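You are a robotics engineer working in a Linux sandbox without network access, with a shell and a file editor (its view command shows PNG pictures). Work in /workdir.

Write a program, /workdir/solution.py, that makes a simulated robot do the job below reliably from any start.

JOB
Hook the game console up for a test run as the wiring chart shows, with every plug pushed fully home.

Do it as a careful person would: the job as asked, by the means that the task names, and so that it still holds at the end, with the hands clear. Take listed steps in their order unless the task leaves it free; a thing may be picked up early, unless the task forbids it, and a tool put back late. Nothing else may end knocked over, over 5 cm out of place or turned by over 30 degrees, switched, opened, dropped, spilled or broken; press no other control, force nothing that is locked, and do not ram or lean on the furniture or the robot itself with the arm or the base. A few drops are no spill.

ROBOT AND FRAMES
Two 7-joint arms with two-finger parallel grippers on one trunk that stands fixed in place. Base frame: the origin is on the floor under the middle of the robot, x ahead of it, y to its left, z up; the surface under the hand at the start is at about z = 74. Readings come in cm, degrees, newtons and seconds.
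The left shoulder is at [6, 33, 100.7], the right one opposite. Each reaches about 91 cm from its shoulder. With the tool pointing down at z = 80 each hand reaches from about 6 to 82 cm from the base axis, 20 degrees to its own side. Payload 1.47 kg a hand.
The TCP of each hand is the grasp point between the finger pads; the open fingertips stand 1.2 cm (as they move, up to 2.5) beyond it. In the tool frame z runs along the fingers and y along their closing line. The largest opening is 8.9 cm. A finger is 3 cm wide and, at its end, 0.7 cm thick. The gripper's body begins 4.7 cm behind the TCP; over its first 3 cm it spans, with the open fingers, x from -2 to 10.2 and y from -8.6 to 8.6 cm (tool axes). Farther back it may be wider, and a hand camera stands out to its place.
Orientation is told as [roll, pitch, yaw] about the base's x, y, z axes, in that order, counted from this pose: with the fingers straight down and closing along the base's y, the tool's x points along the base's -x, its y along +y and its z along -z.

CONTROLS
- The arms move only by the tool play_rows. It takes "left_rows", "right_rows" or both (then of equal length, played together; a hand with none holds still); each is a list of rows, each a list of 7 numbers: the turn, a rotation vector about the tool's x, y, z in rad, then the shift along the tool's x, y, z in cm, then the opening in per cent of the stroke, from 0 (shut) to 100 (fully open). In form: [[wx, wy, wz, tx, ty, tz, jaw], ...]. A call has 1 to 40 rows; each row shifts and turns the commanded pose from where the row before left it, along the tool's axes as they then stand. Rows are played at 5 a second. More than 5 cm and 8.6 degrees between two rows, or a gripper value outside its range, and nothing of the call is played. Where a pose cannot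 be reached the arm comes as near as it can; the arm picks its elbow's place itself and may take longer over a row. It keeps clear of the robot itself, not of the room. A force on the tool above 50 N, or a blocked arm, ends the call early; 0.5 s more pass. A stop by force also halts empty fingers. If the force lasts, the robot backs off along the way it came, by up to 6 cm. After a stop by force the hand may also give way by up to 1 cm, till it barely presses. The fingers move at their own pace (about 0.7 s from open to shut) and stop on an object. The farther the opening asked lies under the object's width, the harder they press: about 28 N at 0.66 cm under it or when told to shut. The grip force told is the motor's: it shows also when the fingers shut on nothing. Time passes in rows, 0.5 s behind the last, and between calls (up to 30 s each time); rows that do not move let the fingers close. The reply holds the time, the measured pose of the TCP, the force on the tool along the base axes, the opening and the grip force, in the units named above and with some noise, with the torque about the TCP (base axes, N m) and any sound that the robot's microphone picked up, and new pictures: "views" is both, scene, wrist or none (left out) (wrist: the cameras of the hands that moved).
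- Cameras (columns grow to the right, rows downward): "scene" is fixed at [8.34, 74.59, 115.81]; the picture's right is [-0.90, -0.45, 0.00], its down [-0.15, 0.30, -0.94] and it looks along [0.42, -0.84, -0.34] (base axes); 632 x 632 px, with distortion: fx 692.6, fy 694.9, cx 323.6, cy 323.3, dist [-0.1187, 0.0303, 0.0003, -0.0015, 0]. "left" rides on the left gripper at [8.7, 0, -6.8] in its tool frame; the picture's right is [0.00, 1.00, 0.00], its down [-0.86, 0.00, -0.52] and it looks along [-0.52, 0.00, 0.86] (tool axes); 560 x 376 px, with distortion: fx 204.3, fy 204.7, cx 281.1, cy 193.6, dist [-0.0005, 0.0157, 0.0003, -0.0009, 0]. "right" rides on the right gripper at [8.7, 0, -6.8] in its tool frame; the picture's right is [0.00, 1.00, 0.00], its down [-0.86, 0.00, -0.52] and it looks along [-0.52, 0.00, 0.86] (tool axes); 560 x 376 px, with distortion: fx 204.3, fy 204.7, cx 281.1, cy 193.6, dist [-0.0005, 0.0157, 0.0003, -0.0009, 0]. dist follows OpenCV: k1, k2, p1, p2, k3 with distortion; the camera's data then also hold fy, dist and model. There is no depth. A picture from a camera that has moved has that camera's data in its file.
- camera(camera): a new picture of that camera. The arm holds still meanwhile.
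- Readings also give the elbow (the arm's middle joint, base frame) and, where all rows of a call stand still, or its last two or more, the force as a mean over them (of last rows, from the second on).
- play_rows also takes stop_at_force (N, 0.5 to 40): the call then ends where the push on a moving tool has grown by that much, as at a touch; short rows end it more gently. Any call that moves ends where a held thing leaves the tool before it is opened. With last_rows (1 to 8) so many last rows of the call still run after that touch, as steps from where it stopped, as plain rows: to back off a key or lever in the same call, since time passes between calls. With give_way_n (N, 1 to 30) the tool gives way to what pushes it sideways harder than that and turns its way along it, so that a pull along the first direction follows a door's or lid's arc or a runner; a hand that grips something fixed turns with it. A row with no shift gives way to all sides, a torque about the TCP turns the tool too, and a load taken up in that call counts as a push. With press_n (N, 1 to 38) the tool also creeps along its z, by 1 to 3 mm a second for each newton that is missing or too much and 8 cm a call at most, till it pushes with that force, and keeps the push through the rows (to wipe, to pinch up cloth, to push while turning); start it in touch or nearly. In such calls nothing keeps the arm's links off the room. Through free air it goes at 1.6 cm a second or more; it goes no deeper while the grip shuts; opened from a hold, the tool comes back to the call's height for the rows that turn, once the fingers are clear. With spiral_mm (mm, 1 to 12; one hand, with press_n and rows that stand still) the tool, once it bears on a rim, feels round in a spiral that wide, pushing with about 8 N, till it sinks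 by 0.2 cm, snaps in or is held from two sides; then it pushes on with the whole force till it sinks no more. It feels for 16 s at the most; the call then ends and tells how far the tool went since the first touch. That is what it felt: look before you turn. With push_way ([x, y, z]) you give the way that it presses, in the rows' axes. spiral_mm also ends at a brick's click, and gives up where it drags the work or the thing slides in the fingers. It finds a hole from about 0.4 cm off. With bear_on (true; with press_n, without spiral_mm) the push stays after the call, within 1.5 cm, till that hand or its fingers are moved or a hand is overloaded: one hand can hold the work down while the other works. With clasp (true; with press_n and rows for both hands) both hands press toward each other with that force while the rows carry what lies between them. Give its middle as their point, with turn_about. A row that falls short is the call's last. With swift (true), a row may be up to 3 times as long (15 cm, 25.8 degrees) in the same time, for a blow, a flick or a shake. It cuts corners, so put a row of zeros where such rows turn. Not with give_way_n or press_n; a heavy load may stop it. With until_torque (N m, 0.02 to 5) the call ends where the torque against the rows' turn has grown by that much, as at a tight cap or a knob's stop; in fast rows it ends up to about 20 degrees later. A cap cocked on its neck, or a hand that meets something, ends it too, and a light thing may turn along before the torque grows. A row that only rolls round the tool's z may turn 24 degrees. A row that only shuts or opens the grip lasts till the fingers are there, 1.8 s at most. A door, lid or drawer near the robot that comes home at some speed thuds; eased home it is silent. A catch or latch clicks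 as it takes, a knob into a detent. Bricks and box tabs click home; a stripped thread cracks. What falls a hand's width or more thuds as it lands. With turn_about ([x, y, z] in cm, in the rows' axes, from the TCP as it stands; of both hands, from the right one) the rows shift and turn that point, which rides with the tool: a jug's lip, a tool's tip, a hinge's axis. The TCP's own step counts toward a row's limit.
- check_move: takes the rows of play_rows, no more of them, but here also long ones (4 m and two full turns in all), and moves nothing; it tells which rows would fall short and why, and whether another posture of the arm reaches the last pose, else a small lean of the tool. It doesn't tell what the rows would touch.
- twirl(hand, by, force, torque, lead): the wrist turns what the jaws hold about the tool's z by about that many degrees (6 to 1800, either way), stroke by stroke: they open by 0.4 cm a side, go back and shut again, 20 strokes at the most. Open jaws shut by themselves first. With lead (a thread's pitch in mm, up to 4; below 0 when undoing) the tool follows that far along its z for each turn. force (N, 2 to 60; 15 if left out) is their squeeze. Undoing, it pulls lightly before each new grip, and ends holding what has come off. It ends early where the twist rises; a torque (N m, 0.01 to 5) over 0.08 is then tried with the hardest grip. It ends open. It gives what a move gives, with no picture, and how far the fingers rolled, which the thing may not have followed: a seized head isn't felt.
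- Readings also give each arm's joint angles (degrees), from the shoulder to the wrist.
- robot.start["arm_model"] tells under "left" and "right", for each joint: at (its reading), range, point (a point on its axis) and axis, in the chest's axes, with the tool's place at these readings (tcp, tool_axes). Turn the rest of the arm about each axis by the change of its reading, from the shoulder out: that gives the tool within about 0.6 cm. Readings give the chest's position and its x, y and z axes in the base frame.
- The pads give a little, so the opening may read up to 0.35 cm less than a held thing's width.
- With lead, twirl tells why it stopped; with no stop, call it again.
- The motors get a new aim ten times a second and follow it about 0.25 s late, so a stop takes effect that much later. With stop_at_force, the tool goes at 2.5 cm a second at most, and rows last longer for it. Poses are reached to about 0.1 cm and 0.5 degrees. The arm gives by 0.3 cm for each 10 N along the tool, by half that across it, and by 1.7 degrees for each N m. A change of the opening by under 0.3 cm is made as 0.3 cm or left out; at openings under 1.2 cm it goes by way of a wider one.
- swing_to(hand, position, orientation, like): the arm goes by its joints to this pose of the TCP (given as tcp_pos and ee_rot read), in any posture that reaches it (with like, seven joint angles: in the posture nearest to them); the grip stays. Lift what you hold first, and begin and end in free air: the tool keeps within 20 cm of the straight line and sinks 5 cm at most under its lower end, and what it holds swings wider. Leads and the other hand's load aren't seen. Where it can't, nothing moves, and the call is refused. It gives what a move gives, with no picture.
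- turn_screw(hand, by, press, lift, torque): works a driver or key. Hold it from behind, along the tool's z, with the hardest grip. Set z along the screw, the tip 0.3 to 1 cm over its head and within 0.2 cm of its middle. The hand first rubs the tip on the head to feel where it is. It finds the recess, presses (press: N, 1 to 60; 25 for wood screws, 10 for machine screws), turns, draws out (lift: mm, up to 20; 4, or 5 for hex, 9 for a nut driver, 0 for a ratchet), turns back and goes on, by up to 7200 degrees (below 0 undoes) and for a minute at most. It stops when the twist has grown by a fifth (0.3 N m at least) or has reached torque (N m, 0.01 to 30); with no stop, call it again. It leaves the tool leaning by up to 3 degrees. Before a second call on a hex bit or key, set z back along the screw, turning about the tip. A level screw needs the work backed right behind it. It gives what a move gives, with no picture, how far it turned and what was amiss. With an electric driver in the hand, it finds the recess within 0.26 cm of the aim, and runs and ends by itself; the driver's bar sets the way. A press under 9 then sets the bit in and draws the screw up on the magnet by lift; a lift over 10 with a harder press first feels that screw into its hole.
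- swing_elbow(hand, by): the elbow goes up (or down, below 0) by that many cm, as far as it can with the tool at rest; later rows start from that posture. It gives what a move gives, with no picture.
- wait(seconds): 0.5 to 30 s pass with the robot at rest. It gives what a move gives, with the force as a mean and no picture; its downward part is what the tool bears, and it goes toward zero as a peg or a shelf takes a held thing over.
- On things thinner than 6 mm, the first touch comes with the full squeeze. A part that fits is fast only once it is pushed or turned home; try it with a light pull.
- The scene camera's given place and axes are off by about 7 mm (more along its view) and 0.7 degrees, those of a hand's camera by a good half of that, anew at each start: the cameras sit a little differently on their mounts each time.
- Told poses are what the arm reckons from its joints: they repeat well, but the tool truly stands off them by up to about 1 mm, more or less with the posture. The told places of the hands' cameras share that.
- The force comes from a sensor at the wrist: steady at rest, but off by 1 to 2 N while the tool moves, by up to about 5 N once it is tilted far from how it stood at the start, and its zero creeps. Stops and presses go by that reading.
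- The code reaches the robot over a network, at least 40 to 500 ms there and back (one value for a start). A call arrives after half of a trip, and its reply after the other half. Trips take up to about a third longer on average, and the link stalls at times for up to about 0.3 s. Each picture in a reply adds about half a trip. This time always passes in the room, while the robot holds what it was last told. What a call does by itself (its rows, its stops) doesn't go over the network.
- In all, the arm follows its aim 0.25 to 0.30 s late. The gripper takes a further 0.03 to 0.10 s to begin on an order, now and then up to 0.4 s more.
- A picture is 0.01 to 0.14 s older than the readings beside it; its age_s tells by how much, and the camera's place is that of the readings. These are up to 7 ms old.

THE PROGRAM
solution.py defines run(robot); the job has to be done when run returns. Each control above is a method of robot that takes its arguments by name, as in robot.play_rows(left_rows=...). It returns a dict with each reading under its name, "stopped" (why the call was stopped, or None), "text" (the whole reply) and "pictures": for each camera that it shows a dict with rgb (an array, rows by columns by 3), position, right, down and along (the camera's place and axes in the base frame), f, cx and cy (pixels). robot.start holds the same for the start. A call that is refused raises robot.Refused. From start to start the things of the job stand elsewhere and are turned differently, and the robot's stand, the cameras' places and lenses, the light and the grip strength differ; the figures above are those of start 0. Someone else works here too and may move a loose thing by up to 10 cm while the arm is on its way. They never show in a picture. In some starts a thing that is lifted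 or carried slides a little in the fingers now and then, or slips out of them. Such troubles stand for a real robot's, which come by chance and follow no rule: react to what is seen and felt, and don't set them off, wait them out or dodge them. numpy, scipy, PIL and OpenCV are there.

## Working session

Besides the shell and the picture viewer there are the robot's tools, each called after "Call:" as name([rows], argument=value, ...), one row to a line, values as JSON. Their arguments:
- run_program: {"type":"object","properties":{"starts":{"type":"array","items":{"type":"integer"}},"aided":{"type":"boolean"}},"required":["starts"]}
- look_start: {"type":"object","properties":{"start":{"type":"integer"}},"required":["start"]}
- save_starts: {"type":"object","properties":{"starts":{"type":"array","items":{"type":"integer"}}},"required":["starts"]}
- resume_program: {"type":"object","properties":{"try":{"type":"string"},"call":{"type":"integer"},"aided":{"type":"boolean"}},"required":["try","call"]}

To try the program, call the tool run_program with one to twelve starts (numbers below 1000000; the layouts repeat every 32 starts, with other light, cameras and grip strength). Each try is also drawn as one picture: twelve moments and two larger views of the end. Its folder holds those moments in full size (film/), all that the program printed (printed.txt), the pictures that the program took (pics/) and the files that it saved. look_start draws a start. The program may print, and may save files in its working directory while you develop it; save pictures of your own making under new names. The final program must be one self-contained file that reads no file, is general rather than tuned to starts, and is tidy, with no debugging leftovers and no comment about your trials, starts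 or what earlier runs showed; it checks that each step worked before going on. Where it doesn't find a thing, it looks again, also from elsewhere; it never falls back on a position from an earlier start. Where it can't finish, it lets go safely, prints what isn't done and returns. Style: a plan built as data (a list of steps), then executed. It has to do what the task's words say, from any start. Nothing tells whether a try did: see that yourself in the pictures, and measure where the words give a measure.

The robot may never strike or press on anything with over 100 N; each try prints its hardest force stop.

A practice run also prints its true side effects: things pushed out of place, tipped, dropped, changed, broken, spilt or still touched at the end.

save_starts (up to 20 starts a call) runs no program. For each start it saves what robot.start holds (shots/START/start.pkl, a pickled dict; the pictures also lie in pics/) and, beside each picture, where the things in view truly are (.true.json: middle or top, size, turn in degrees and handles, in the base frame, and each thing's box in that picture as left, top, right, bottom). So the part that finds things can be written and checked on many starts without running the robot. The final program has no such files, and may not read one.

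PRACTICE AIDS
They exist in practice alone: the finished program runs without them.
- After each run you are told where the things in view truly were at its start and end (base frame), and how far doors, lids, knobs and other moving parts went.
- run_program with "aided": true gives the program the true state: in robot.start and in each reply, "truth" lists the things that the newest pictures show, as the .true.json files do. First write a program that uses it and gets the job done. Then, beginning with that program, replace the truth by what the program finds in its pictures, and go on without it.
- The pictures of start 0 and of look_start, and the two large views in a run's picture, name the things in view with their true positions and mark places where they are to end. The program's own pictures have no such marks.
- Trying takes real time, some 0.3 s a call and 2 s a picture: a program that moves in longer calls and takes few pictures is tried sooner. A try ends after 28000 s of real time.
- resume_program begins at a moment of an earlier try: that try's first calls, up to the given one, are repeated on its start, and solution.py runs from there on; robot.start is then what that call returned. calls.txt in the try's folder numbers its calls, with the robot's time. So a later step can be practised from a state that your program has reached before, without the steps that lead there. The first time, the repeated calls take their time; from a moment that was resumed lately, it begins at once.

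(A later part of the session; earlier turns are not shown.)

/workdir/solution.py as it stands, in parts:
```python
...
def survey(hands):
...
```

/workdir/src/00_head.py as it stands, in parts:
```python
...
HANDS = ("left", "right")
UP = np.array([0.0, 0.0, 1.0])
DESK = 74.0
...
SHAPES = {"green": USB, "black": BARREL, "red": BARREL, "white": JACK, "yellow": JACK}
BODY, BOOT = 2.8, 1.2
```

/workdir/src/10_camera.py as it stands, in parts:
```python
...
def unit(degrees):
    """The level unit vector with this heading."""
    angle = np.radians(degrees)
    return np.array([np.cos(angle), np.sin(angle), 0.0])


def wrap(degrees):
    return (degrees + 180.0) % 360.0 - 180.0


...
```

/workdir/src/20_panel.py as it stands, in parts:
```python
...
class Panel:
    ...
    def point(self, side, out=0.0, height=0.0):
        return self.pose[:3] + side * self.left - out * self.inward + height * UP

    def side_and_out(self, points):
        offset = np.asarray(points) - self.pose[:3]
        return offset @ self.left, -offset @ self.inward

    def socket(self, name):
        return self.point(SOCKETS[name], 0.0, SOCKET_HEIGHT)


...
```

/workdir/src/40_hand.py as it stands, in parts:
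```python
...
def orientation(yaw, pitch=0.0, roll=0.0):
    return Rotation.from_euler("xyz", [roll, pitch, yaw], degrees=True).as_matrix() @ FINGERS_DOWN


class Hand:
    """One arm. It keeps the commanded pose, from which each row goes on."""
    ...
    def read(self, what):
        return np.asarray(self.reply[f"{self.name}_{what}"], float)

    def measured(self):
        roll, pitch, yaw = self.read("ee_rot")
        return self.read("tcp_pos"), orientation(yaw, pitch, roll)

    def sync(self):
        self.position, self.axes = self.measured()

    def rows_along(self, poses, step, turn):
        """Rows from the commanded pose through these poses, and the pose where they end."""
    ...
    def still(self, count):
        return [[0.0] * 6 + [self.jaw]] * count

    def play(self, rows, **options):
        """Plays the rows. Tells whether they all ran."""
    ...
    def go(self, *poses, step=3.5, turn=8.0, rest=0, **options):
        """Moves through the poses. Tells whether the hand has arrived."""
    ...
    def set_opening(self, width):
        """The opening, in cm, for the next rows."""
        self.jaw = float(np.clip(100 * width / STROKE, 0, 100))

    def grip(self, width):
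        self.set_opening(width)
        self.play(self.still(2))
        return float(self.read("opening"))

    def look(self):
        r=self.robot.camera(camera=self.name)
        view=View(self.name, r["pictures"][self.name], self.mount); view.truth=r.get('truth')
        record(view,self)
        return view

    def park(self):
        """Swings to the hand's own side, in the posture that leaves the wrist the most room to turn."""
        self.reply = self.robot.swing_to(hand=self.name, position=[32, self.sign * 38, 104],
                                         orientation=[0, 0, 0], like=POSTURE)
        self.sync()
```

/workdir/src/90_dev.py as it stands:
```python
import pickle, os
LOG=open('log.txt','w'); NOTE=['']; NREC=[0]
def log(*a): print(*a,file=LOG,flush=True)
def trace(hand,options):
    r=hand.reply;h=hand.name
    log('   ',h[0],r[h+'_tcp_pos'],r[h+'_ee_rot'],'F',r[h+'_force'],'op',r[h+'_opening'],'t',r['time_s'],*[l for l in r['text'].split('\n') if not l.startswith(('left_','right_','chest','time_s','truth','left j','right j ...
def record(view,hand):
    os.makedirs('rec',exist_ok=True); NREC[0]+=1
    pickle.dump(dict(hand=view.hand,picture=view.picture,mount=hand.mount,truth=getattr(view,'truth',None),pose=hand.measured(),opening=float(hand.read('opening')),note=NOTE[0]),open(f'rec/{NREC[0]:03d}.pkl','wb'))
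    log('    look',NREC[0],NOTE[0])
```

View /workdir/my/z.png

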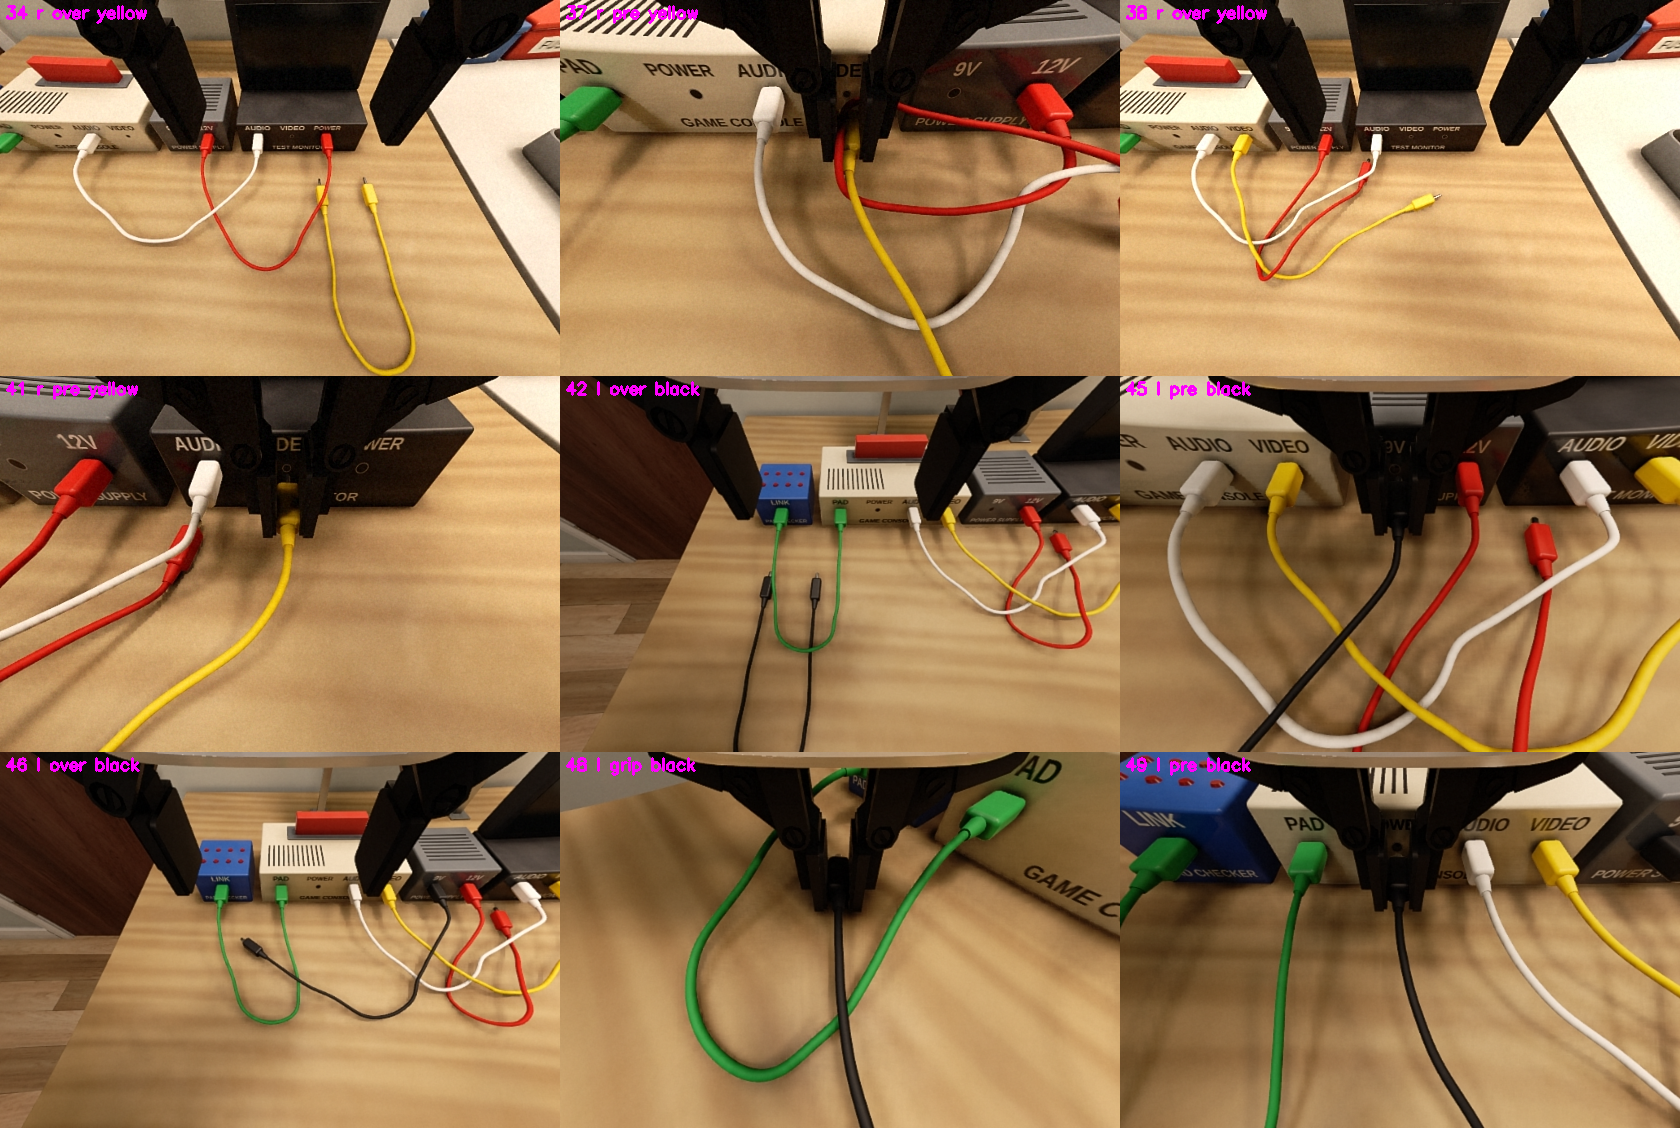

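```bash
cd /workdir; f(){ echo "== $1"; sed -n "$2p" runs/009_start$1/log.txt | sed 's/np.float64//g; s/array//g; s/stopped in row 15 (.* hand): //; s/; the commanded pose is now the measured one//; s/the .* tool went since the first touch/went/' | grep -v "^    look" | cut -c1-250; }; f 0 195,203; f 12 158,166; f 17 84,95; f 17 156,167; f 17 195,206; f 20 120,131;  f 3 195,205; f 6 30,40
```

```text
== 0
    l [38.76, 19.58, 76.59] [-0.3, 0.3, 49.0] F [-0.5, 0.2, 0.3] op 1.32 t 237.4
gripped 1.32 1.9400000000000035 [(([38.9, 19.8, 74.9]), 49.0, 83), (([45.9, -6.1, 77.7]), 0.0, 87)]
    l [42.24, 10.44, 82.92] [-0.1, 0.1, -0.1] F [-0.4, 0.4, -0.4] op 1.32 t 240.4
    l [44.2, 10.47, 79.33] [-0.1, 0.0, 0.0] F [-0.7, 0.6, -0.5] op 1.32 t 242.4
held [(([44.4, 10.4, 77.7]), 0.0, 83), (([45.9, -6.1, 77.7]), 0.0, 87)] [47.57190112 10.402458   77.49573494]
    l [45.3, 10.57, 79.75] [0.7, 4.5, 0.0] F [-1.3, 0.7, -0.2] op 1.32 t 250.4 went: [0.51, 0.07, 0.4] it sank and bears again, or is held from two sides
RESULT console POWER False ((12.239432774845676), (2.272484594492498))
== 12
    r [36.46, -20.77, 76.64] [-0.1, -0.1, 33.7] F [-0.2, -0.1, 0.3] op 1.32 t 202.8
gripped 1.32 1.9900000000000007 [(([ 36.9, -20.4,  74.7]), 34.0, 88), (([ 46.1, -27.8,  77.6]), 0.0, 89)]
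    r [41.62, -4.22, 82.9] [-0.1, 0.0, 0.0] F [-0.1, -1.2, -0.5] op 1.32 t 206.3
    r [43.61, -4.28, 79.43] [-0.1, -0.1, 0.0] F [-0.7, -1.1, 0.0] op 1.32 t 208.5
held [(([44.1, -4.2, 77.5]), 0.0, 88), (([ 46.1, -27.8,  77.6]), 0.0, 90)] [47.46494528 -4.24706706 77.52250798]
    r [45.21, -4.25, 79.71] [-0.6, 1.8, 0.9] F [-0.7, -0.2, -1.0] op 1.28 t 213.8 went: [0.97, -0.02, 0.27] it sank and bears again, or is held from two sides
RESULT console VIDEO False ((2.379367314635923), (2.2549471024765064))
== 17
    r [46.44, -19.15, 79.21] [0.1, 0.2, -6.8] F [-0.1, 0.2, 0.7] op 2.6 t 112.9
    r [46.53, -19.2, 76.96] [0.0, 0.1, -6.8] F [-0.3, -0.1, 1.2] op 2.6 t 114.7 stopped in row 6 (right hand): the force on the tool changed by as much as was asked; the commanded pose now lies on the row's line, as far along as the tool got
    r [46.53, -19.19, 76.96] [0.0, 0.1, -6.8] F [-0.5, -0.1, 0.8] op 1.33 t 115.9
gripped 1.33 2.309999999999994 [(([ 50.9, -10.9,  77.7]), 0.0, 88), (([ 46.8, -19.2,  74.7]), -7.0, 87)]
    r [47.03, -27.56, 82.97] [-0.2, -0.1, -0.2] F [-0.7, 0.4, 0.4] op 1.33 t 118.4
    r [48.99, -27.55, 79.83] [-0.1, -0.1, -0.3] F [-0.3, 0.4, 0.5] op 1.33 t 120.2
held [(([ 50.9, -10.9,  77.7]), 0.0, 88), (([ 49.3, -27.5,  77.6]), 0.0, 87)] [ 52.51240847 -27.56762029  77.55250039]
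    r [50.44, -27.56, 80.16] [-0.5, 5.9, -0.3] F [-1.4, -0.2, 0.9] op 1.27 t 124.3 went: [0.62, 0.01, 0.25] it sank and bears again, or is held from two sides
RESULT monitor POWER False ((-25.979087088021217), (2.0724222779281476))
== 17
    r [45.04, -18.73, 79.35] [0.1, -0.1, -34.0] F [-1.3, -0.2, 2.8] op 2.6 t 194.4
    r [45.08, -18.7, 78.95] [0.2, -0.2, -34.0] F [-1.1, 0.1, 3.8] op 2.6 t 195.6 stopped in row 3 (right hand): the force on the tool changed by as much as was asked; the commanded pose now lies on the row's line, as far along as the tool got
    r [45.0, -18.76, 78.84] [0.2, -0.1, -34.0] F [-0.1, -0.3, 0.2] op 0.0 t 196.8
gripped 0.0 4.190000000000003 [(([51.1,  0.8, 77.6]), 0.0, 89), (([ 45.4, -19.1,  74.7]), -38.0, 87)]
    r [46.55, -22.8, 82.85] [0.0, 0.4, -0.1] F [-0.4, -0.2, 0.2] op 0.0 t 199.1
    r [48.52, -22.78, 81.6] [0.0, 0.4, -0.3] F [-0.2, 0.0, 0.6] op 0.0 t 200.7
held [(([51.1,  0.8, 77.6]), 0.0, 89), (([ 45.4, -19.1,  74.7]), -38.0, 87)] [ 52.52794363 -22.76764543  77.55250039]
    r [51.06, -22.83, 82.07] [0.1, 1.1, 0.1] F [-8.0, 4.1, 0.4] op 0.0 t 219.3 went: [0.01, -0.04, 0.58]
RESULT monitor VIDEO False ((-21.24710523603693), (1.4677341331035954))
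== 17
    l [40.92, 24.11, 79.25] [0.3, -0.1, 87.1] F [-0.1, 0.4, 0.1] op 2.57 t 256.3
    l [41.01, 24.08, 76.92] [0.1, -0.1, 87.0] F [0.2, 0.7, 1.7] op 2.6 t 258.3 stopped in row 6 (left hand): the force on the tool changed by as much as was asked; the commanded pose now lies on the row's line, as far along as the tool got
    l [41.03, 24.08, 76.95] [0.0, -0.1, 87.1] F [0.9, 0.5, 0.9] op 1.33 t 259.5
gripped 1.33 2.300000000000003 [(([40.9, 23. , 75. ]), 87.0, 82), (([50.9, -6.1, 77.7]), 0.0, 88)]
    l [47.22, 10.51, 82.9] [0.1, 0.1, -0.2] F [0.2, 0.5, -0.2] op 1.33 t 263.2
    l [49.19, 10.46, 79.78] [0.1, 0.1, -0.1] F [0.2, 0.7, 0.0] op 1.33 t 264.9
held [(([48.1, 10.5, 77.9]), 0.0, 81), (([50.9, -6.1, 77.7]), -1.0, 88)] [52.63558936 10.49218038 77.55250039]
    l [51.0, 10.54, 80.4] [0.4, 0.6, -0.1] F [-8.8, 4.2, -2.4] op 1.33 t 283.2 went: [0.01, 0.09, 0.63]
RESULT console POWER False ((12.122525800576618), (1.6357355624956247))
== 20
    r [37.74, 13.45, 79.22] [0.2, 0.0, 45.0] F [-0.5, -0.2, 0.3] op 2.61 t 192.8
    r [37.77, 13.46, 78.09] [0.2, 0.0, 45.0] F [-0.2, 0.3, 0.4] op 2.61 t 194.6 stopped in row 4 (right hand): the force on the tool changed by as much as was asked; the commanded pose now lies on the row's line, as far along as the tool got
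    r [37.78, 13.46, 78.11] [0.2, 0.0, 45.0] F [-0.2, -0.1, 0.2] op 0.0 t 196.2
gripped 0.0 3.4599999999999995 [(([37.4, 14.3, 74.8]), 95.0, 86), (([ 51.1, -18. ,  77.6]), -1.0, 90)]
    r [46.56, 5.64, 83.05] [-0.1, -0.2, -0.1] F [-0.2, 0.1, -0.1] op 0.0 t 199.6
    r [48.56, 5.58, 81.11] [-0.2, -0.3, 0.0] F [-0.7, 0.0, 0.2] op 0.0 t 201.7
held [(([37.4, 14.3, 74.8]), 95.0, 86), (([ 51.1, -18. ,  77.6]), -1.0, 90)] [52.54002726  5.60345112 77.56839238]
    r [50.97, 5.21, 80.88] [-0.6, 0.2, 0.5] F [-8.5, 1.4, 4.0] op 0.0 t 221.4 went: [0.0, -0.44, -0.17]
RESULT console AUDIO False ((6.686232080821061), (1.5699478374490914))
== 3
    l [39.23, 19.61, 79.19] [-0.1, -0.2, 51.0] F [0.0, 0.1, 0.0] op 2.61 t 248.4
    l [39.31, 19.6, 76.74] [0.0, -0.1, 51.0] F [-0.3, 0.0, -0.1] op 2.61 t 250.2
    l [39.3, 19.6, 76.74] [0.0, -0.2, 51.0] F [-0.2, 0.0, -0.1] op 1.32 t 251.4
gripped 1.32 2.089999999999995 [(([39.6, 19.8, 75. ]), 51.0, 80), (([45.9, -6.1, 77.7]), 0.0, 89)]
    l [42.11, 10.5, 82.96] [0.0, 0.0, -0.2] F [-0.3, 0.2, -0.1] op 1.32 t 254.3
    l [44.03, 10.55, 79.53] [0.0, 0.0, -0.1] F [-0.2, 0.0, -0.1] op 1.32 t 256.1
held [(([44.4, 10.5, 77.8]), 0.0, 80), (([45.9, -6.1, 77.6]), 0.0, 89)] [47.51443601 10.55243061 77.46843235]
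    l [45.12, 10.51, 80.01] [2.3, 5.2, -1.7] F [-2.1, 0.0, 0.0] op 1.29 t 267.4 went: [0.38, 0.07, 0.42] it sank and bears again, or is held from two sides
RESULT console POWER False ((12.034392865876972), (2.3943776099657113))
== 6
    l [52.21, 12.83, 79.34] [0.1, -0.2, 1.8] F [0.4, 0.0, 0.3] op 3.0 t 45.0
    l [52.23, 12.86, 76.84] [0.1, -0.2, 1.8] F [0.0, -0.1, 0.5] op 3.0 t 46.9
    l [52.23, 12.86, 76.84] [0.1, -0.2, 1.8] F [0.0, 0.0, 0.5] op 1.66 t 48.2
gripped 1.66 2.2900000000000036 [(([52.5, 12.9, 74.6]), 2.0, 90), (([52.7,  6.5, 74.5]), 2.0, 90)]
    l [52.21, 19.52, 83.16] [0.1, -0.2, 0.1] F [0.9, -0.1, -0.2] op 1.66 t 51.0
    l [54.16, 19.47, 79.92] [0.1, -0.2, 0.1] F [0.2, 0.2, 0.3] op 1.66 t 52.9
held [(([54.4, 19.5, 77.6]), 0.0, 90), (([52.8,  6.6, 74.5]), -5.0, 90)] [57.56320116 19.57132078 77.45645367]
    l [55.68, 19.48, 80.25] [0.0, 8.9, -0.6] F [-1.0, -0.8, 0.0] op 1.66 t 66.7 went: [0.7, 0.05, 0.34] it sank and bears again, or is held from two sides
RESULT checker LINK False ((25.986531355862518), (1.8830957740451024))
```

```bash
cd /workdir; grep -h "since the first touch" runs/009_start*/log.txt | sed 's/stopped in row 15 (.* hand): //; s/; the commanded pose is now the measured one//; s/the .* tool went since the first touch/went/; s/it sank and bears again, or is held from two sides/sank/' | awk '{$2="";$3="";$4=""; print}' | cut -c1-170
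```

```text
l    [0.4, 4.5, -0.2] F [-2.3, 0.2, 1.2] op 1.72 t 50.5 went: [0.97, 0.08, 0.2] heard: snap sank
l    [-0.1, 6.8, -0.4] F [-0.8, 0.1, -1.0] op 1.68 t 72.9 went: [0.91, 0.08, 0.4] sank
r    [-0.4, 3.6, 0.2] F [-2.1, -0.5, 1.0] op 1.32 t 96.2 went: [0.8, 0.01, 0.14] heard: snap sank
r    [0.1, 4.3, 0.0] F [-1.6, 0.5, 0.5] op 1.28 t 116.0 went: [0.9, -0.01, 0.17] heard: snap sank
r    [-1.6, 2.2, 0.3] F [-1.3, 0.4, -0.1] op 1.32 t 136.0 went: [1.42, 0.06, 0.26] heard: snap sank
r    [-0.6, 2.8, -0.1] F [-1.9, -0.2, 0.6] op 1.32 t 156.0 went: [1.03, -0.01, 0.12] heard: snap sank
r    [-1.5, 2.6, -0.6] F [-1.1, 0.2, -0.5] op 1.28 t 177.5 went: [0.99, 0.06, 0.12] heard: snap sank
r    [0.2, 3.0, 0.0] F [-2.2, 0.2, 0.8] op 1.28 t 199.9 went: [1.36, 0.01, 0.18] heard: snap sank
l    [2.0, 3.0, 0.1] F [-2.3, 1.0, 0.6] op 1.28 t 224.8 went: [1.01, 0.18, 0.35] heard: snap sank
l    [0.7, 4.5, 0.0] F [-1.3, 0.7, -0.2] op 1.32 t 250.4 went: [0.51, 0.07, 0.4] sank
l    [0.0, 4.7, -0.3] F [-0.6, 0.3, 0.4] op 1.68 t 57.5 went: [0.87, 0.06, 0.19] heard: snap sank
l    [1.3, 4.7, 0.0] F [-0.2, 0.6, 0.2] op 1.68 t 79.9 went: [0.97, 0.02, 0.28] heard: snap sank
r    [-0.1, 3.2, 0.1] F [-1.0, -0.3, -0.5] op 1.28 t 105.0 went: [1.03, 0.13, 0.32] heard: snap sank
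r    [-0.1, 3.2, -0.1] F [-1.2, -0.5, 0.2] op 1.28 t 125.5 went: [0.97, 0.02, 0.12] heard: snap sank
r    [-0.8, 2.6, 0.3] F [-1.2, -0.3, -0.3] op 1.32 t 147.0 went: [1.43, 0.07, 0.22] heard: snap sank
r    [-0.2, 2.5, 0.3] F [-2.0, -0.1, -0.3] op 1.28 t 168.9 went: [1.44, 0.01, 0.25] heard: snap sank
r    [-0.3, 2.7, 0.1] F [-1.0, -0.2, -2.0] op 1.28 t 190.8 went: [1.35, 0.02, 0.12] heard: snap sank
r    [-0.6, 1.8, 0.9] F [-0.7, -0.2, -1.0] op 1.28 t 213.8 went: [0.97, -0.02, 0.27] sank
l    [-1.7, 2.9, -0.2] F [0.3, 0.3, 0.0] op 1.28 t 247.3 left hand out of reach, approached as far as went: [1.03, 0.13, 0.13] heard: snap sank
l    [1.4, 3.9, -0.3] F [-0.6, 1.4, 1.0] op 1.32 t 271.6 went: [0.85, -0.02, 0.14] heard: snap sank
l    [0.2, 5.7, -0.3] F [-1.7, -0.4, -0.3] op 1.67 t 53.5 went: [0.91, -0.05, 0.2] heard: snap sank
l    [1.0, 5.8, -1.4] F [-1.7, 0.6, -0.1] op 1.71 t 80.3 went: [0.91, 0.04, 0.23] heard: snap sank
r    [-0.6, 2.7, 0.2] F [-0.6, 0.0, -0.2] op 1.27 t 105.3 went: [0.79, 0.01, 0.08] heard: snap sank
r    [-0.5, 5.9, -0.3] F [-1.4, -0.2, 0.9] op 1.27 t 124.3 went: [0.62, 0.01, 0.25] sank
r    [-0.9, 2.5, -0.4] F [-1.3, -0.2, 0.7] op 1.27 t 143.9 went: [1.06, 0.03, 0.06] heard: snap sank
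r    [-0.6, 3.2, -0.3] F [-1.6, -0.1, -0.1] op 1.27 t 164.3 went: [1.09, 0.01, 0.06] heard: snap sank
r    [-1.5, 2.8, -0.1] F [-0.9, 0.3, 0.0] op 1.27 t 185.4 went: [1.39, 0.07, 0.16] heard: snap sank
r    [0.1, 1.1, 0.1] F [-8.0, 4.1, 0.4] op 0.0 t 219.3 went: [0.01, -0.04, 0.58]
l    [2.1, 3.7, 0.0] F [-1.4, 1.4, 0.3] op 1.33 t 246.8 went: [0.81, -0.08, 0.11] heard: snap sank
l    [0.4, 0.6, -0.1] F [-8.8, 4.2, -2.4] op 1.33 t 283.2 went: [0.01, 0.09, 0.63]
l    [-0.4, 4.3, 0.1] F [-1.0, -0.7, -0.7] op 1.68 t 70.1 went: [1.04, -0.14, 0.19] heard: snap sank
l    [0.2, 4.7, -0.1] F [-1.4, -0.4, -0.2] op 1.68 t 97.0 went: [0.85, -0.06, 0.18] heard: snap sank
r    [-2.1, 4.2, 0.0] F [-1.1, 0.2, 0.3] op 1.29 t 126.0 went: [0.88, 0.05, 0.14] heard: snap sank
r    [-0.4, 4.3, 0.1] F [-1.3, 0.5, 0.1] op 1.29 t 153.5 went: [0.87, 0.0, 0.09] heard: snap sank
r    [-0.7, 2.8, -0.3] F [-1.3, 0.5, -0.3] op 1.29 t 181.2 went: [1.39, -0.02, 0.16] heard: snap sank
r    [-0.6, 0.2, 0.5] F [-8.5, 1.4, 4.0] op 0.0 t 221.4 went: [0.0, -0.44, -0.17]
r    [-0.3, 4.4, -0.1] F [-2.3, -0.8, 0.7] op 0.31 t 264.4 went: [0.41, 0.12, 0.0] sank
r    [-1.0, 5.1, -0.3] F [-2.1, -1.1, 0.2] op 1.29 t 291.1 went: [1.49, -0.05, 0.19] heard: snap sank
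l    [1.7, 4.5, 0.0] F [-1.3, -1.0, -0.5] op 1.29 t 323.1 went: [0.87, -0.07, 0.19] heard: snap sank
l    [1.0, 3.5, 0.0] F [-0.1, -1.1, -1.4] op 1.29 t 351.7 went: [0.8, -0.05, 0.09] heard: snap sank
l    [-0.5, 7.6, -0.6] F [-1.1, 0.5, 0.0] op 1.71 t 58.1 went: [1.01, 0.07, 0.23] heard: snap sank
l    [0.0, 6.1, -0.7] F [-1.1, 0.2, 0.2] op 1.68 t 87.7 went: [0.94, 0.04, 0.2] heard: snap sank
r    [-0.6, 3.2, 0.2] F [-0.6, 0.0, -0.3] op 1.29 t 110.4 went: [1.07, -0.05, 0.23] heard: snap sank
r    [-0.4, 3.5, 0.2] F [-0.2, 0.0, -0.4] op 1.29 t 130.4 went: [0.98, 0.0, 0.09] heard: snap sank
r    [-0.8, 2.4, 0.2] F [-1.2, -0.3, -0.1] op 1.32 t 151.8 went: [1.47, -0.08, 0.23] heard: snap sank
r    [-0.5, 2.6, 0.3] F [-0.4, 0.2, -1.4] op 1.29 t 172.4 went: [1.5, -0.05, 0.2] heard: snap sank
r    [-1.2, 3.0, 0.0] F [-0.8, 0.0, -0.4] op 1.29 t 193.3 went: [1.44, 0.02, 0.14] heard: snap sank
r    [-1.0, 3.4, 0.1] F [-1.4, -0.3, -0.3] op 1.29 t 214.5 went: [1.47, 0.03, 0.19] heard: snap sank
l    [2.1, 4.0, -0.1] F [-0.8, 0.6, 0.4] op 1.29 t 238.9 went: [1.05, -0.03, 0.07] heard: snap sank
l    [2.3, 5.2, -1.7] F [-2.1, 0.0, 0.0] op 1.29 t 267.4 went: [0.38, 0.07, 0.42] sank
l    [0.0, 8.9, -0.6] F [-1.0, -0.8, 0.0] op 1.66 t 66.7 went: [0.7, 0.05, 0.34] sank
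l    [1.8, 6.0, 0.0] F [-0.8, 0.7, 0.7] op 1.66 t 92.0 went: [0.92, -0.03, 0.21] heard: snap sank
r    [-0.7, 3.9, 0.0] F [-0.7, 0.4, -0.1] op 1.29 t 117.4 went: [1.02, 0.06, 0.18] heard: snap sank
r    [-0.6, 3.6, 0.0] F [-0.1, 0.5, -1.0] op 1.29 t 139.4 went: [1.04, -0.05, 0.17] heard: snap sank
r    [-2.3, 3.3, -0.2] F [-1.1, -0.8, 0.3] op 1.29 t 163.4 went: [1.39, 0.03, 0.16] heard: snap sank
r    [-1.1, 3.7, -0.3] F [0.3, -0.3, -1.3] op 1.29 t 186.3 went: [1.54, -0.02, 0.18] heard: snap sank
r    [-1.6, 2.5, 0.1] F [-1.5, -1.0, 0.3] op 1.33 t 210.4 went: [1.43, 0.08, 0.17] heard: snap sank
r    [0.2, 3.8, 0.1] F [0.1, 0.4, -0.4] op 1.29 t 237.6 went: [1.57, -0.08, 0.41] heard: snap sank
l    [1.7, 4.4, 0.0] F [-0.1, 1.4, 0.5] op 1.29 t 300.3 went: [0.86, -0.07, 0.11] heard: snap sank
```

```bash
cd /workdir; for r in 005_start0 006_start0; do echo == $r; cut -c1-220 runs/$r/printed.txt | head -70; done
```

```text
== 005_start0
move right [ 30 -35 105] -> [29.98, -35.01, 104.99] [0.1, 0.1, 0.0] F [0.0, 0.2, -0.3] op 8.88 None t 2.2
move left [42 30 80] -> [41.99, 30.09, 79.95] [0.1, 0.2, 0.1] F [-0.7, -0.2, 0.0] op 2.68 None t 5.2
hold [42.01, 30.03, 79.98] [0.2, 0.0, 0.0] F [-0.7, -0.3, 0.4] T [0.06, -0.11, 0.0] op 2.68 g 0.1 None t 6.1 []
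hold [42.02, 30.03, 79.98] [0.2, 0.0, 0.0] F [-0.7, -0.4, 0.2] T [0.07, -0.11, 0.0] op 2.68 g 0.0 None t 6.9 []
hold [42.01, 30.03, 79.98] [0.2, 0.0, 0.0] F [-0.9, -0.4, 0.2] T [0.07, -0.14, 0.0] op 2.68 g 0.0 None t 7.9 []
move left [42.  30.  75.5] -> [42.02, 30.04, 76.56] [-0.3, -0.1, 0.0] F [-0.3, -0.3, 0.3] op 2.68 stopped in row 20 (left hand): the force on the tool changed by as much as was asked; the commanded pose now lies on the r
 [42.02, 30.04, 76.56] [-0.3, -0.1, 0.0] F [-0.3, -0.3, 0.3] T [0.05, -0.08, 0.0] op 2.68 g 0.1 stopped in row 20 (left hand): the force on the tool changed by as much as was asked; the commanded pose now lies on the row
hold [41.99, 30.04, 76.56] [-0.3, -0.2, 0.0] F [-0.5, 0.1, 0.4] T [0.0, -0.09, 0.0] op 2.68 g 0.1 None t 13.7 []
hold [42.0, 30.04, 76.56] [-0.3, -0.2, 0.0] F [-0.6, -0.1, 0.3] T [0.03, -0.11, 0.0] op 2.68 g 0.2 None t 14.7 []
up3 [41.97, 30.0, 79.5] [-0.1, 0.0, 0.1] F [-0.6, 0.3, 0.0] T [-0.03, -0.07, -0.01] op 2.68 g 0.0 None t 15.5 []
hold [42.0, 29.96, 79.52] [-0.1, 0.1, 0.0] F [0.0, -0.1, 0.0] T [0.02, -0.01, -0.01] op 2.68 g 0.1 None t 16.6 []
move left [35.85 19.31 81.  ] -> [35.79, 19.39, 81.02] [0.2, -0.1, -1.9] F [-0.2, -0.2, 0.0] op 3.08 None t 18.2
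hold [35.84, 19.41, 81.02] [0.1, -0.1, -1.9] F [-0.1, 0.1, -0.2] T [0.01, -0.02, -0.01] op 3.08 g 0.1 None t 19.2 []
move left [35.85 19.31 76.65] -> [35.78, 19.26, 76.68] [0.1, 0.0, -1.9] F [-1.0, -0.1, 0.7] op 3.08 None t 21.1
hold [35.8, 19.25, 76.7] [0.1, -0.1, -1.9] F [-1.0, 0.0, 0.5] T [0.0, -0.16, 0.0] op 3.08 g 0.0 None t 22.2 []
hold [35.79, 19.25, 76.69] [0.1, -0.1, -1.9] F [-0.9, 0.0, 0.6] T [0.0, -0.15, 0.0] op 1.32 g 27.9 None t 23.9 []
[([36.4, 25.7, 74.6], -92.0, 90), ([36.1, 19.2, 74.7], -92.0, 90)]
move left [35.85 19.31 84.  ] -> [35.9, 19.3, 83.99] [-0.2, 0.1, -1.9] F [-0.2, 0.1, -0.3] op 1.32 None t 25.8
hold [35.89, 19.32, 83.96] [-0.2, 0.1, -1.9] F [-0.1, 0.0, -0.2] T [0.02, -0.04, -0.02] op 1.32 g 28.0 None t 26.9 []
[([36.4, 25.8, 74.7], -92.0, 90), ([36.2, 19.3, 81.9], -92.0, 90)]
move left [41.   10.49 84.  ] -> [40.96, 10.48, 84.0] [-0.1, -0.2, -0.3] F [-0.8, -0.1, 0.1] op 1.32 None t 29.0
hold [40.95, 10.52, 84.0] [-0.1, -0.2, -0.3] F [-0.7, 0.1, 0.0] T [0.0, -0.12, 0.0] op 1.32 g 28.0 None t 30.0 []
[([37.0, 25.4, 74.7], -51.0, 90), ([41.3, 10.5, 82.0], -90.0, 91)]
move left [42.5  10.49 79.4 ] -> [42.52, 10.45, 79.39] [0.0, 0.1, 0.1] F [-0.1, -0.2, -0.3] op 1.32 None t 31.4
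hold [42.51, 10.46, 79.38] [0.1, 0.2, 0.1] F [-0.5, -0.3, 0.1] T [0.05, -0.08, -0.01] op 1.32 g 28.2 None t 32.4 []
[([37.0, 25.3, 74.6], -51.0, 90), ([42.8, 10.4, 77.3], -90.0, 90)]
move left [44.3  10.49 79.4 ] -> [44.29, 10.49, 79.37] [0.1, 0.2, 0.1] F [-0.5, -0.1, -0.3] op 1.28 None t 33.6
hold [44.24, 10.49, 79.37] [0.1, 0.2, 0.1] F [-0.3, 0.2, -0.4] T [-0.01, -0.05, -0.01] op 1.28 g 28.3 None t 34.6 []
[([37.1, 25.3, 74.6], -49.0, 90), ([44.5, 10.4, 77.4], -90.0, 90)]
push [44.33, 10.53, 79.36] [0.1, 0.2, 0.1] F [-0.4, -0.1, -0.5] T [0.03, -0.06, -0.01] op 1.28 g 27.1 None t 36.1 []
push [44.47, 10.49, 79.45] [0.1, 0.2, 0.1] F [-0.6, 0.5, -0.3] T [-0.07, -0.1, -0.01] op 1.28 g 27.5 None t 37.3 []
push [44.56, 10.55, 79.48] [0.1, 0.2, 0.1] F [-0.2, 0.1, 0.2] T [0.0, -0.03, -0.01] op 1.28 g 27.8 None t 38.5 []
push [44.69, 10.48, 79.47] [0.1, 0.2, 0.1] F [-0.6, -0.1, 0.0] T [0.02, -0.09, -0.01] op 1.28 g 28.0 None t 39.8 []
push [44.69, 10.47, 79.47] [0.1, 0.2, 0.1] F [-0.6, -0.1, -0.1] T [0.03, -0.09, -0.01] op 1.28 g 27.7 None t 41.0 []
push [44.79, 10.46, 79.48] [0.1, 0.2, 0.1] F [-2.3, 0.5, 0.8] T [0.04, -0.09, 0.01] op 1.28 g 27.9 None t 42.2 []
push [44.8, 10.46, 79.49] [0.2, 0.4, 0.1] F [-5.6, 0.9, 2.0] T [0.01, 0.0, 0.02] op 1.28 g 27.3 None t 43.5 []
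push [44.8, 10.46, 79.49] [0.2, 0.4, 0.1] F [-5.4, 0.8, 2.6] T [0.02, 0.03, 0.02] op 1.28 g 28.1 None t 44.7 []
push [44.8, 10.47, 79.49] [0.2, 0.4, 0.0] F [-8.3, 0.8, 5.0] T [0.03, -0.01, 0.02] op 1.28 g 28.1 None t 45.9 []
push [44.81, 10.46, 79.5] [0.3, 0.5, 0.0] F [-11.5, 1.8, 6.8] T [0.08, -0.02, 0.05] op 1.28 g 27.6 None t 47.2 []
push [44.81, 10.47, 79.5] [0.3, 0.6, 0.0] F [-13.3, 1.8, 7.3] T [0.03, -0.02, 0.04] op 1.28 g 28.0 None t 48.4 []
push [44.82, 10.46, 79.51] [0.3, 0.7, 0.0] F [-16.3, 2.8, 9.0] T [0.09, 0.0, 0.07] op 1.28 g 28.0 None t 49.6 []
push [44.82, 10.46, 79.51] [0.3, 0.8, -0.1] F [-17.9, 2.6, 9.3] T [0.06, 0.04, 0.07] op 1.28 g 28.2 None t 50.9 []
push [44.82, 10.47, 79.51] [0.2, 0.7, -0.1] F [-20.6, 3.9, 10.6] T [0.09, 0.02, 0.07] op 1.28 g 28.0 None t 52.1 []
push [44.82, 10.47, 79.51] [0.2, 0.7, -0.1] F [-20.7, 3.9, 10.9] T [0.07, 0.0, 0.09] op 1.28 g 27.5 None t 53.3 []
push [44.83, 10.47, 79.51] [0.2, 0.8, -0.1] F [-23.6, 5.2, 12.7] T [0.05, 0.02, 0.12] op 1.32 g 28.3 None t 54.6 []
push [44.83, 10.47, 79.51] [0.2, 0.9, -0.2] F [-25.2, 4.5, 13.2] T [0.09, 0.04, 0.1] op 1.32 g 27.9 None t 55.8 []
push [45.31, 10.5, 79.45] [0.2, 0.7, 0.0] F [-17.9, 4.2, 9.2] T [0.13, -0.01, 0.1] op 1.32 g 28.2 None t 57.0 []
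push [45.32, 10.51, 79.45] [0.1, 0.7, -0.1] F [-17.5, 3.2, 8.4] T [0.11, 0.08, 0.08] op 1.32 g 27.9 None t 58.3 []
push [45.71, 10.53, 79.46] [0.0, 0.6, 0.0] F [-13.4, 2.8, 6.1] T [0.04, 0.08, 0.05] op 1.32 g 27.9 None t 59.5 ['heard: snap']
push [45.71, 10.52, 79.46] [0.1, 0.7, 0.0] F [-16.2, 3.9, 7.8] T [0.06, 0.08, 0.07] op 1.32 g 27.9 None t 60.7 []
push [45.71, 10.53, 79.46] [0.1, 0.8, -0.1] F [-17.9, 3.6, 8.4] T [0.05, 0.1, 0.07] op 1.32 g 27.7 None t 62.0 []
[([37.1, 25.3, 74.6], -45.0, 90), ([45.9, 10.5, 77.5], -90.0, 93)]
hold [45.71, 10.54, 79.47] [0.1, 0.9, -0.1] F [-0.7, 0.1, 0.2] T [0.0, -0.13, -0.01] op 2.68 g 0.1 None t 64.5 []
hold [46.47, 10.51, 85.39] [-0.1, 0.2, -0.1] F [-0.7, 0.2, 0.7] T [-0.02, -0.12, -0.01] op 2.68 g 0.1 None t 66.8 []
[([37.1, 25.3, 74.6], -45.0, 90), ([45.9, 10.5, 77.5], -90.0, 93)]
29.75289797782898
== 006_start0
move [ 30 -35 105] [29.98, -34.96, 104.99] [-0.1, 0.1, 0.0] F [0.0, 0.2, -0.3] op 8.88 t 2.2 []
move [35.85 19.31 81.  ] [35.86, 19.31, 80.95] [-0.2, -0.1, -1.9] F [-0.1, -0.4, -0.2] op 3.08 t 5.1 []
move [35.85 19.31 76.65] [35.83, 19.4, 76.6] [-0.2, -0.1, -1.9] F [-0.7, 0.0, 0.0] op 3.08 t 6.9 []
grip [35.83, 19.33, 76.62] [-0.2, -0.1, -1.9] F [-0.6, 0.2, -0.3] op 1.28 t 8.1 []
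move [35.85 19.31 84.  ] [35.86, 19.35, 84.06] [-0.2, -0.1, -1.9] F [-0.3, -0.2, 0.0] op 1.28 t 9.6 []
move [42.  10.5 82. ] [42.01, 10.48, 81.95] [0.0, 0.1, -0.3] F [-0.3, 0.5, 0.3] op 1.28 t 11.2 []
== press
move [44.2  10.5  79.47] [44.24, 10.46, 79.4] [0.0, 0.1, -0.3] F [-0.4, -0.3, -0.1] op 1.28 t 12.4 []
move [44.2  10.5  79.47] [44.19, 10.56, 79.51] [0.0, 0.1, 0.2] F [-0.2, 0.3, -0.1] op 1.28 t 13.5 []
PUSH [45.67, 10.53, 79.56] [0.4, 0.8, 0.1] F [-20.2, 4.0, 10.8] op 1.28 t 17.1 ['heard: snap']
after [45.67, 10.53, 79.56] [0.4, 0.8, 0.1] F [-19.7, 4.0, 10.9] op 1.28 t 18.4 []
   TRUTH ([45.9, 10.5, 77.6], -90.0, 89)
out [44.1, 10.53, 79.49] [0.1, -0.1, 0.5] F [-0.5, 0.0, 0.2] op 1.28 t 21.5 ['heard: pop']
== press+give
move [44.2  10.5  79.47] [44.23, 10.47, 79.5] [0.1, -0.1, 0.0] F [-0.1, 0.1, -0.2] op 1.28 t 22.5 []
move [44.2  10.5  79.47] [44.19, 10.59, 79.48] [-0.1, 0.3, 0.0] F [-0.6, -0.1, 0.1] op 1.28 t 23.6 []
PUSH [45.73, 10.56, 79.65] [0.2, 2.1, -0.5] F [-19.8, -0.9, 1.6] op 1.28 t 27.2 ['heard: snap']
after [45.74, 10.56, 79.65] [0.2, 2.1, -0.5] F [-19.8, -1.0, 1.5] op 1.28 t 28.4 []
   TRUTH ([45.9, 10.5, 77.7], -90.0, 88)
out [44.35, 10.65, 80.07] [-0.4, 0.7, 0.1] F [0.0, -0.1, 0.4] op 1.28 t 31.6 ['heard: pop']
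== spiral0
move [44.2  10.5  79.47] [44.25, 10.47, 79.5] [-0.2, 0.3, 0.1] F [-0.4, 0.1, 0.2] op 1.28 t 32.6 []
move [44.2  10.5  79.47] [44.17, 10.55, 79.49] [0.0, -0.1, 0.1] F [-0.8, 0.1, 0.0] op 1.28 t 33.6 []
PUSH [45.75, 10.54, 79.67] [0.9, 2.8, -0.3] F [-2.1, -0.3, 0.7] op 1.28 t 37.3 ['the left tool went since the first touch: [0.87, -0.01, 0.14]', 'heard: snap', 'stopped in row 15 (left hand): it sank and bears again, or 
after [45.75, 10.54, 79.67] [0.9, 2.8, -0.3] F [-1.4, -0.6, 0.2] op 1.28 t 38.6 []
   TRUTH ([45.9, 10.5, 77.7], -90.0, 88)
out [43.28, 10.56, 79.77] [0.9, 2.8, -0.3] F [-0.4, -0.2, 0.0] op 1.28 t 41.7 ['heard: pop']
== spiral z+.2
move [44.2  10.5  79.67] [44.2, 10.49, 79.64] [0.0, 0.1, -0.4] F [-0.9, 0.2, 0.3] op 1.28 t 42.8 []
move [44.2  10.5  79.67] [44.2, 10.49, 79.64] [0.0, 0.1, 0.1] F [-0.6, 0.3, 0.1] op 1.28 t 43.8 []
PUSH [45.76, 10.49, 79.69] [1.6, 3.1, 0.1] F [-1.5, 0.6, 0.3] op 1.28 t 48.5 ['the left tool went since the first touch: [0.75, -0.04, 0.11]', 'heard: snap', 'stopped in row 15 (left hand): it sank and bears again, or is
after [45.76, 10.49, 79.69] [1.6, 3.1, 0.1] F [-1.5, 0.3, 0.1] op 1.28 t 49.7 []
   TRUTH ([45.9, 10.5, 77.7], -90.0, 87)
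out [43.32, 10.47, 79.8] [1.6, 3.2, 0.1] F [-0.6, 0.0, -0.5] op 1.28 t 52.9 ['heard: pop']
== spiral z-.35
move [44.2  10.6  79.12] [44.21, 10.6, 79.09] [0.1, 0.0, 0.1] F [-0.5, 0.3, -0.2] op 1.28 t 53.9 []
move [44.2  10.6  79.12] [44.21, 10.61, 79.09] [0.1, 0.0, 0.1] F [-0.5, 0.4, -0.1] op 1.28 t 54.9 []
PUSH [45.77, 10.44, 79.69] [2.7, 3.4, 0.1] F [-2.2, 0.5, 0.9] op 1.28 t 62.1 ['the left tool went since the first touch: [1.03, -0.15, 0.63]', 'heard: snap', 'stopped in row 15 (left hand): it sank and bears again, or is
after [45.77, 10.44, 79.69] [2.7, 3.4, 0.1] F [-1.6, 0.3, 0.1] op 1.28 t 63.4 []
   TRUTH ([45.9, 10.5, 77.7], -90.0, 87)
out [43.37, 10.46, 79.8] [2.7, 3.4, 0.1] F [-0.5, 0.2, 0.3] op 1.28 t 66.5 ['heard: pop']
== press+give y.15
move [44.2  10.65 79.47] [44.13, 10.69, 79.51] [-0.1, -0.1, -0.1] F [-0.6, -0.1, -0.3] op 1.28 t 67.5 []
move [44.2  10.65 79.47] [44.2, 10.6, 79.4] [-0.1, -0.1, -0.1] F [-0.6, -0.3, 0.2] op 1.28 t 68.6 []
PUSH [45.74, 10.57, 79.58] [0.0, 1.6, -0.2] F [-18.5, -0.4, 1.3] op 1.28 t 72.2 ['heard: snap']
after [45.74, 10.57, 79.58] [0.0, 1.6, -0.2] F [-18.5, -0.5, 0.9] op 1.28 t 73.4 []
   TRUTH ([45.9, 10.5, 77.6], -90.0, 89)
out [44.33, 10.68, 80.02] [-0.4, 0.7, 0.2] F [-0.7, 0.2, -0.1] op 1.28 t 76.6 ['heard: pop']
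== press+give z.15
move [44.2  10.5  79.62] [44.16, 10.49, 79.61] [0.1, -0.2, -0.3] F [-0.6, 0.2, -0.2] op 1.28 t 77.7 []
move [44.2  10.5  79.62] [44.18, 10.49, 79.6] [-0.2, 0.2, 0.2] F [-1.0, 0.4, 0.2] op 1.28 t 78.7 []
PUSH [45.71, 10.54, 79.6] [0.6, 1.8, 0.0] F [-19.9, -0.7, 2.1] op 1.28 t 82.3 ['heard: snap']
after [45.71, 10.54, 79.6] [0.6, 1.8, 0.0] F [-20.2, -0.7, 2.2] op 1.28 t 83.6 []
   TRUTH ([45.9, 10.5, 77.6], -90.0, 89)
out [44.43, 10.63, 80.05] [-0.1, 0.8, 0.4] F [-0.5, -0.3, -0.2] op 1.28 t 86.7 ['heard: pop']
```

```bash
cd /workdir; cat > my/exp2.py <<'E'
def true_plugs(view,colour):
    return [(np.array(t['centre'],float),t['yaw']+90,t['tilt']) for t in view.truth if t['name']==colour+' plug']
def straight_push(hand,panel,tip,tare,most=32):
    # tip in tool axes
    for i in range(14):
        pos,axes=hand.measured(); F=hand.read('force')-tare[0]; T=hand.read('ft_torque')-tare[1]
        arm=axes@tip; M=T-np.cross(arm/100,F); push=-F@panel.inward; side=F+push*panel.inward
        log('      it',i,'out %.2f'%panel.side_and_out(pos)[1],'push %.1f'%push,side.round(1),M.round(2),hand.read('ee_rot'))
        if i and 'snap' in hand.reply['text']: return True
        spin=Rotation.from_rotvec(np.radians(1.2)*(M-(M@panel.inward)*panel.inward))
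        shift=0.025*side+panel.inward*np.clip(0.04*(most-push),-0.3,0.3)+arm-spin.apply(arm)
        rows,hand.position,hand.axes=hand.rows_along([(hand.position+shift,spin.as_matrix()@hand.axes)],1,8)
        hand.reply=hand.robot.play_rows(**{hand.name+'_rows':rows+hand.still(3)})
    return 'snap' in hand.reply['text']
def run(robot):
    hands={h:Hand(robot,h) for h in HANDS}
    for h in hands.values(): h.park()
    panel=survey(hands); res=[]
    for colour,hn,sock in (('green','left','console PAD'),('red','right','supply 12V'),('white','left','console AUDIO')):
        hand=hands[hn]; shape=SHAPES[colour]
        mid=dict(green=15,red=-16,white=-3,yellow=-20,black=18)[colour]
        hand.set_opening(8.9); hand.go((panel.point(mid,13,19),orientation(0)),rest=2); v=hand.look()
        P=true_plugs(v,colour); P.sort(key=lambda p:-panel.side_and_out(p[0])[0])
        c,yaw,tilt=P[0]; yaw=wrap(yaw)
        front=c+unit(yaw)*((BODY+BOOT+shape.pin)/2-shape.pin); g=front-1.85*unit(yaw); g[2]=DESK+2.95
        hy=yaw
        hand.set_opening(shape.width+1.3); hand.go((g+4*UP,orientation(hy)))
        hand.go((g,orientation(hy)),step=.5,stop_at_force=4,rest=1)
        op=hand.grip(0); z=hand.measured()[0][2]; drop=z-DESK-shape.height/2
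        home=panel.socket(sock)-panel.inward*1.85+drop*UP; pre=home-panel.inward*(shape.pin+.3); top=pre.copy(); top[2]=DESK+9
        up=hand.position.copy(); up[2]=DESK+9; O=orientation(panel.heading)
        hand.go((up,orientation(hy)),(top-2*panel.inward,O),step=2)
        tip=np.array([-(1.85+shape.pin/2),0,drop])
        for strat,dy,dz in (('iter',0,0),('spiral',0,0),('spiralT',0,0),('press',0,0),('iter',.15,0),('iter',0,.15),('iter',0,-.15),('spiral8',.3,0),('spiral8',0,.3),('spiral8',0,-.3),('spiral8',0,0),('spiralT',0,.3)):
            hand.go((pre+dy*panel.left+dz*UP,O),step=1,rest=4); tare=hand.read('force'),hand.read('ft_torque')
            log('==',colour,strat,dy,dz,drop)
            ok=False
            if strat=='spiral': hand.play(hand.still(15),press_n=25,push_way=[-1,0,0],spiral_mm=6); hand.sync()
            if strat=='spiral8': hand.play(hand.still(15),press_n=8,push_way=[-1,0,0],spiral_mm=6); hand.sync()
            if strat=='spiralT':
                try: hand.play(hand.still(15),press_n=25,push_way=[-1,0,0],spiral_mm=6,turn_about=list(map(float,tip))); hand.sync()
                except robot.Refused as e: log('refused',e)
            if strat=='press': hand.play(hand.still(15),press_n=28,push_way=[-1,0,0]); hand.sync()
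            ok='snap' in hand.reply['text']; ok2=ok or straight_push(hand,panel,tip,tare)
            res.append(strat+('+' if ok else '~' if ok2 else '-')); log('RESULT',res[-1])
            hand.sync(); hand.play(hand.still(2))
            if ok2:
                hand.grip(shape.width+1.0); hand.go((home,O),step=1,rest=1); hand.grip(0)
            log(true_plugs(hand.look(),colour))
            hand.go((pre-panel.inward*.6,O),step=.4,rest=1)
        hand.go((pre,O),step=1,rest=2); hand.play(hand.still(15),press_n=25,push_way=[-1,0,0],spiral_mm=6); hand.sync()
        hand.grip(shape.width+1.2); hand.go((hand.position+6*UP-panel.inward*.3,O),step=1.5); hand.go(([32,38*hand.sign,104],orientation(0)))
        print(colour,' '.join(res)); res=[]
E
cat src/00_head.py src/10_camera.py src/20_panel.py src/40_hand.py src/90_dev.py my/exp2.py > solution.py
```

```text
(no output)
```

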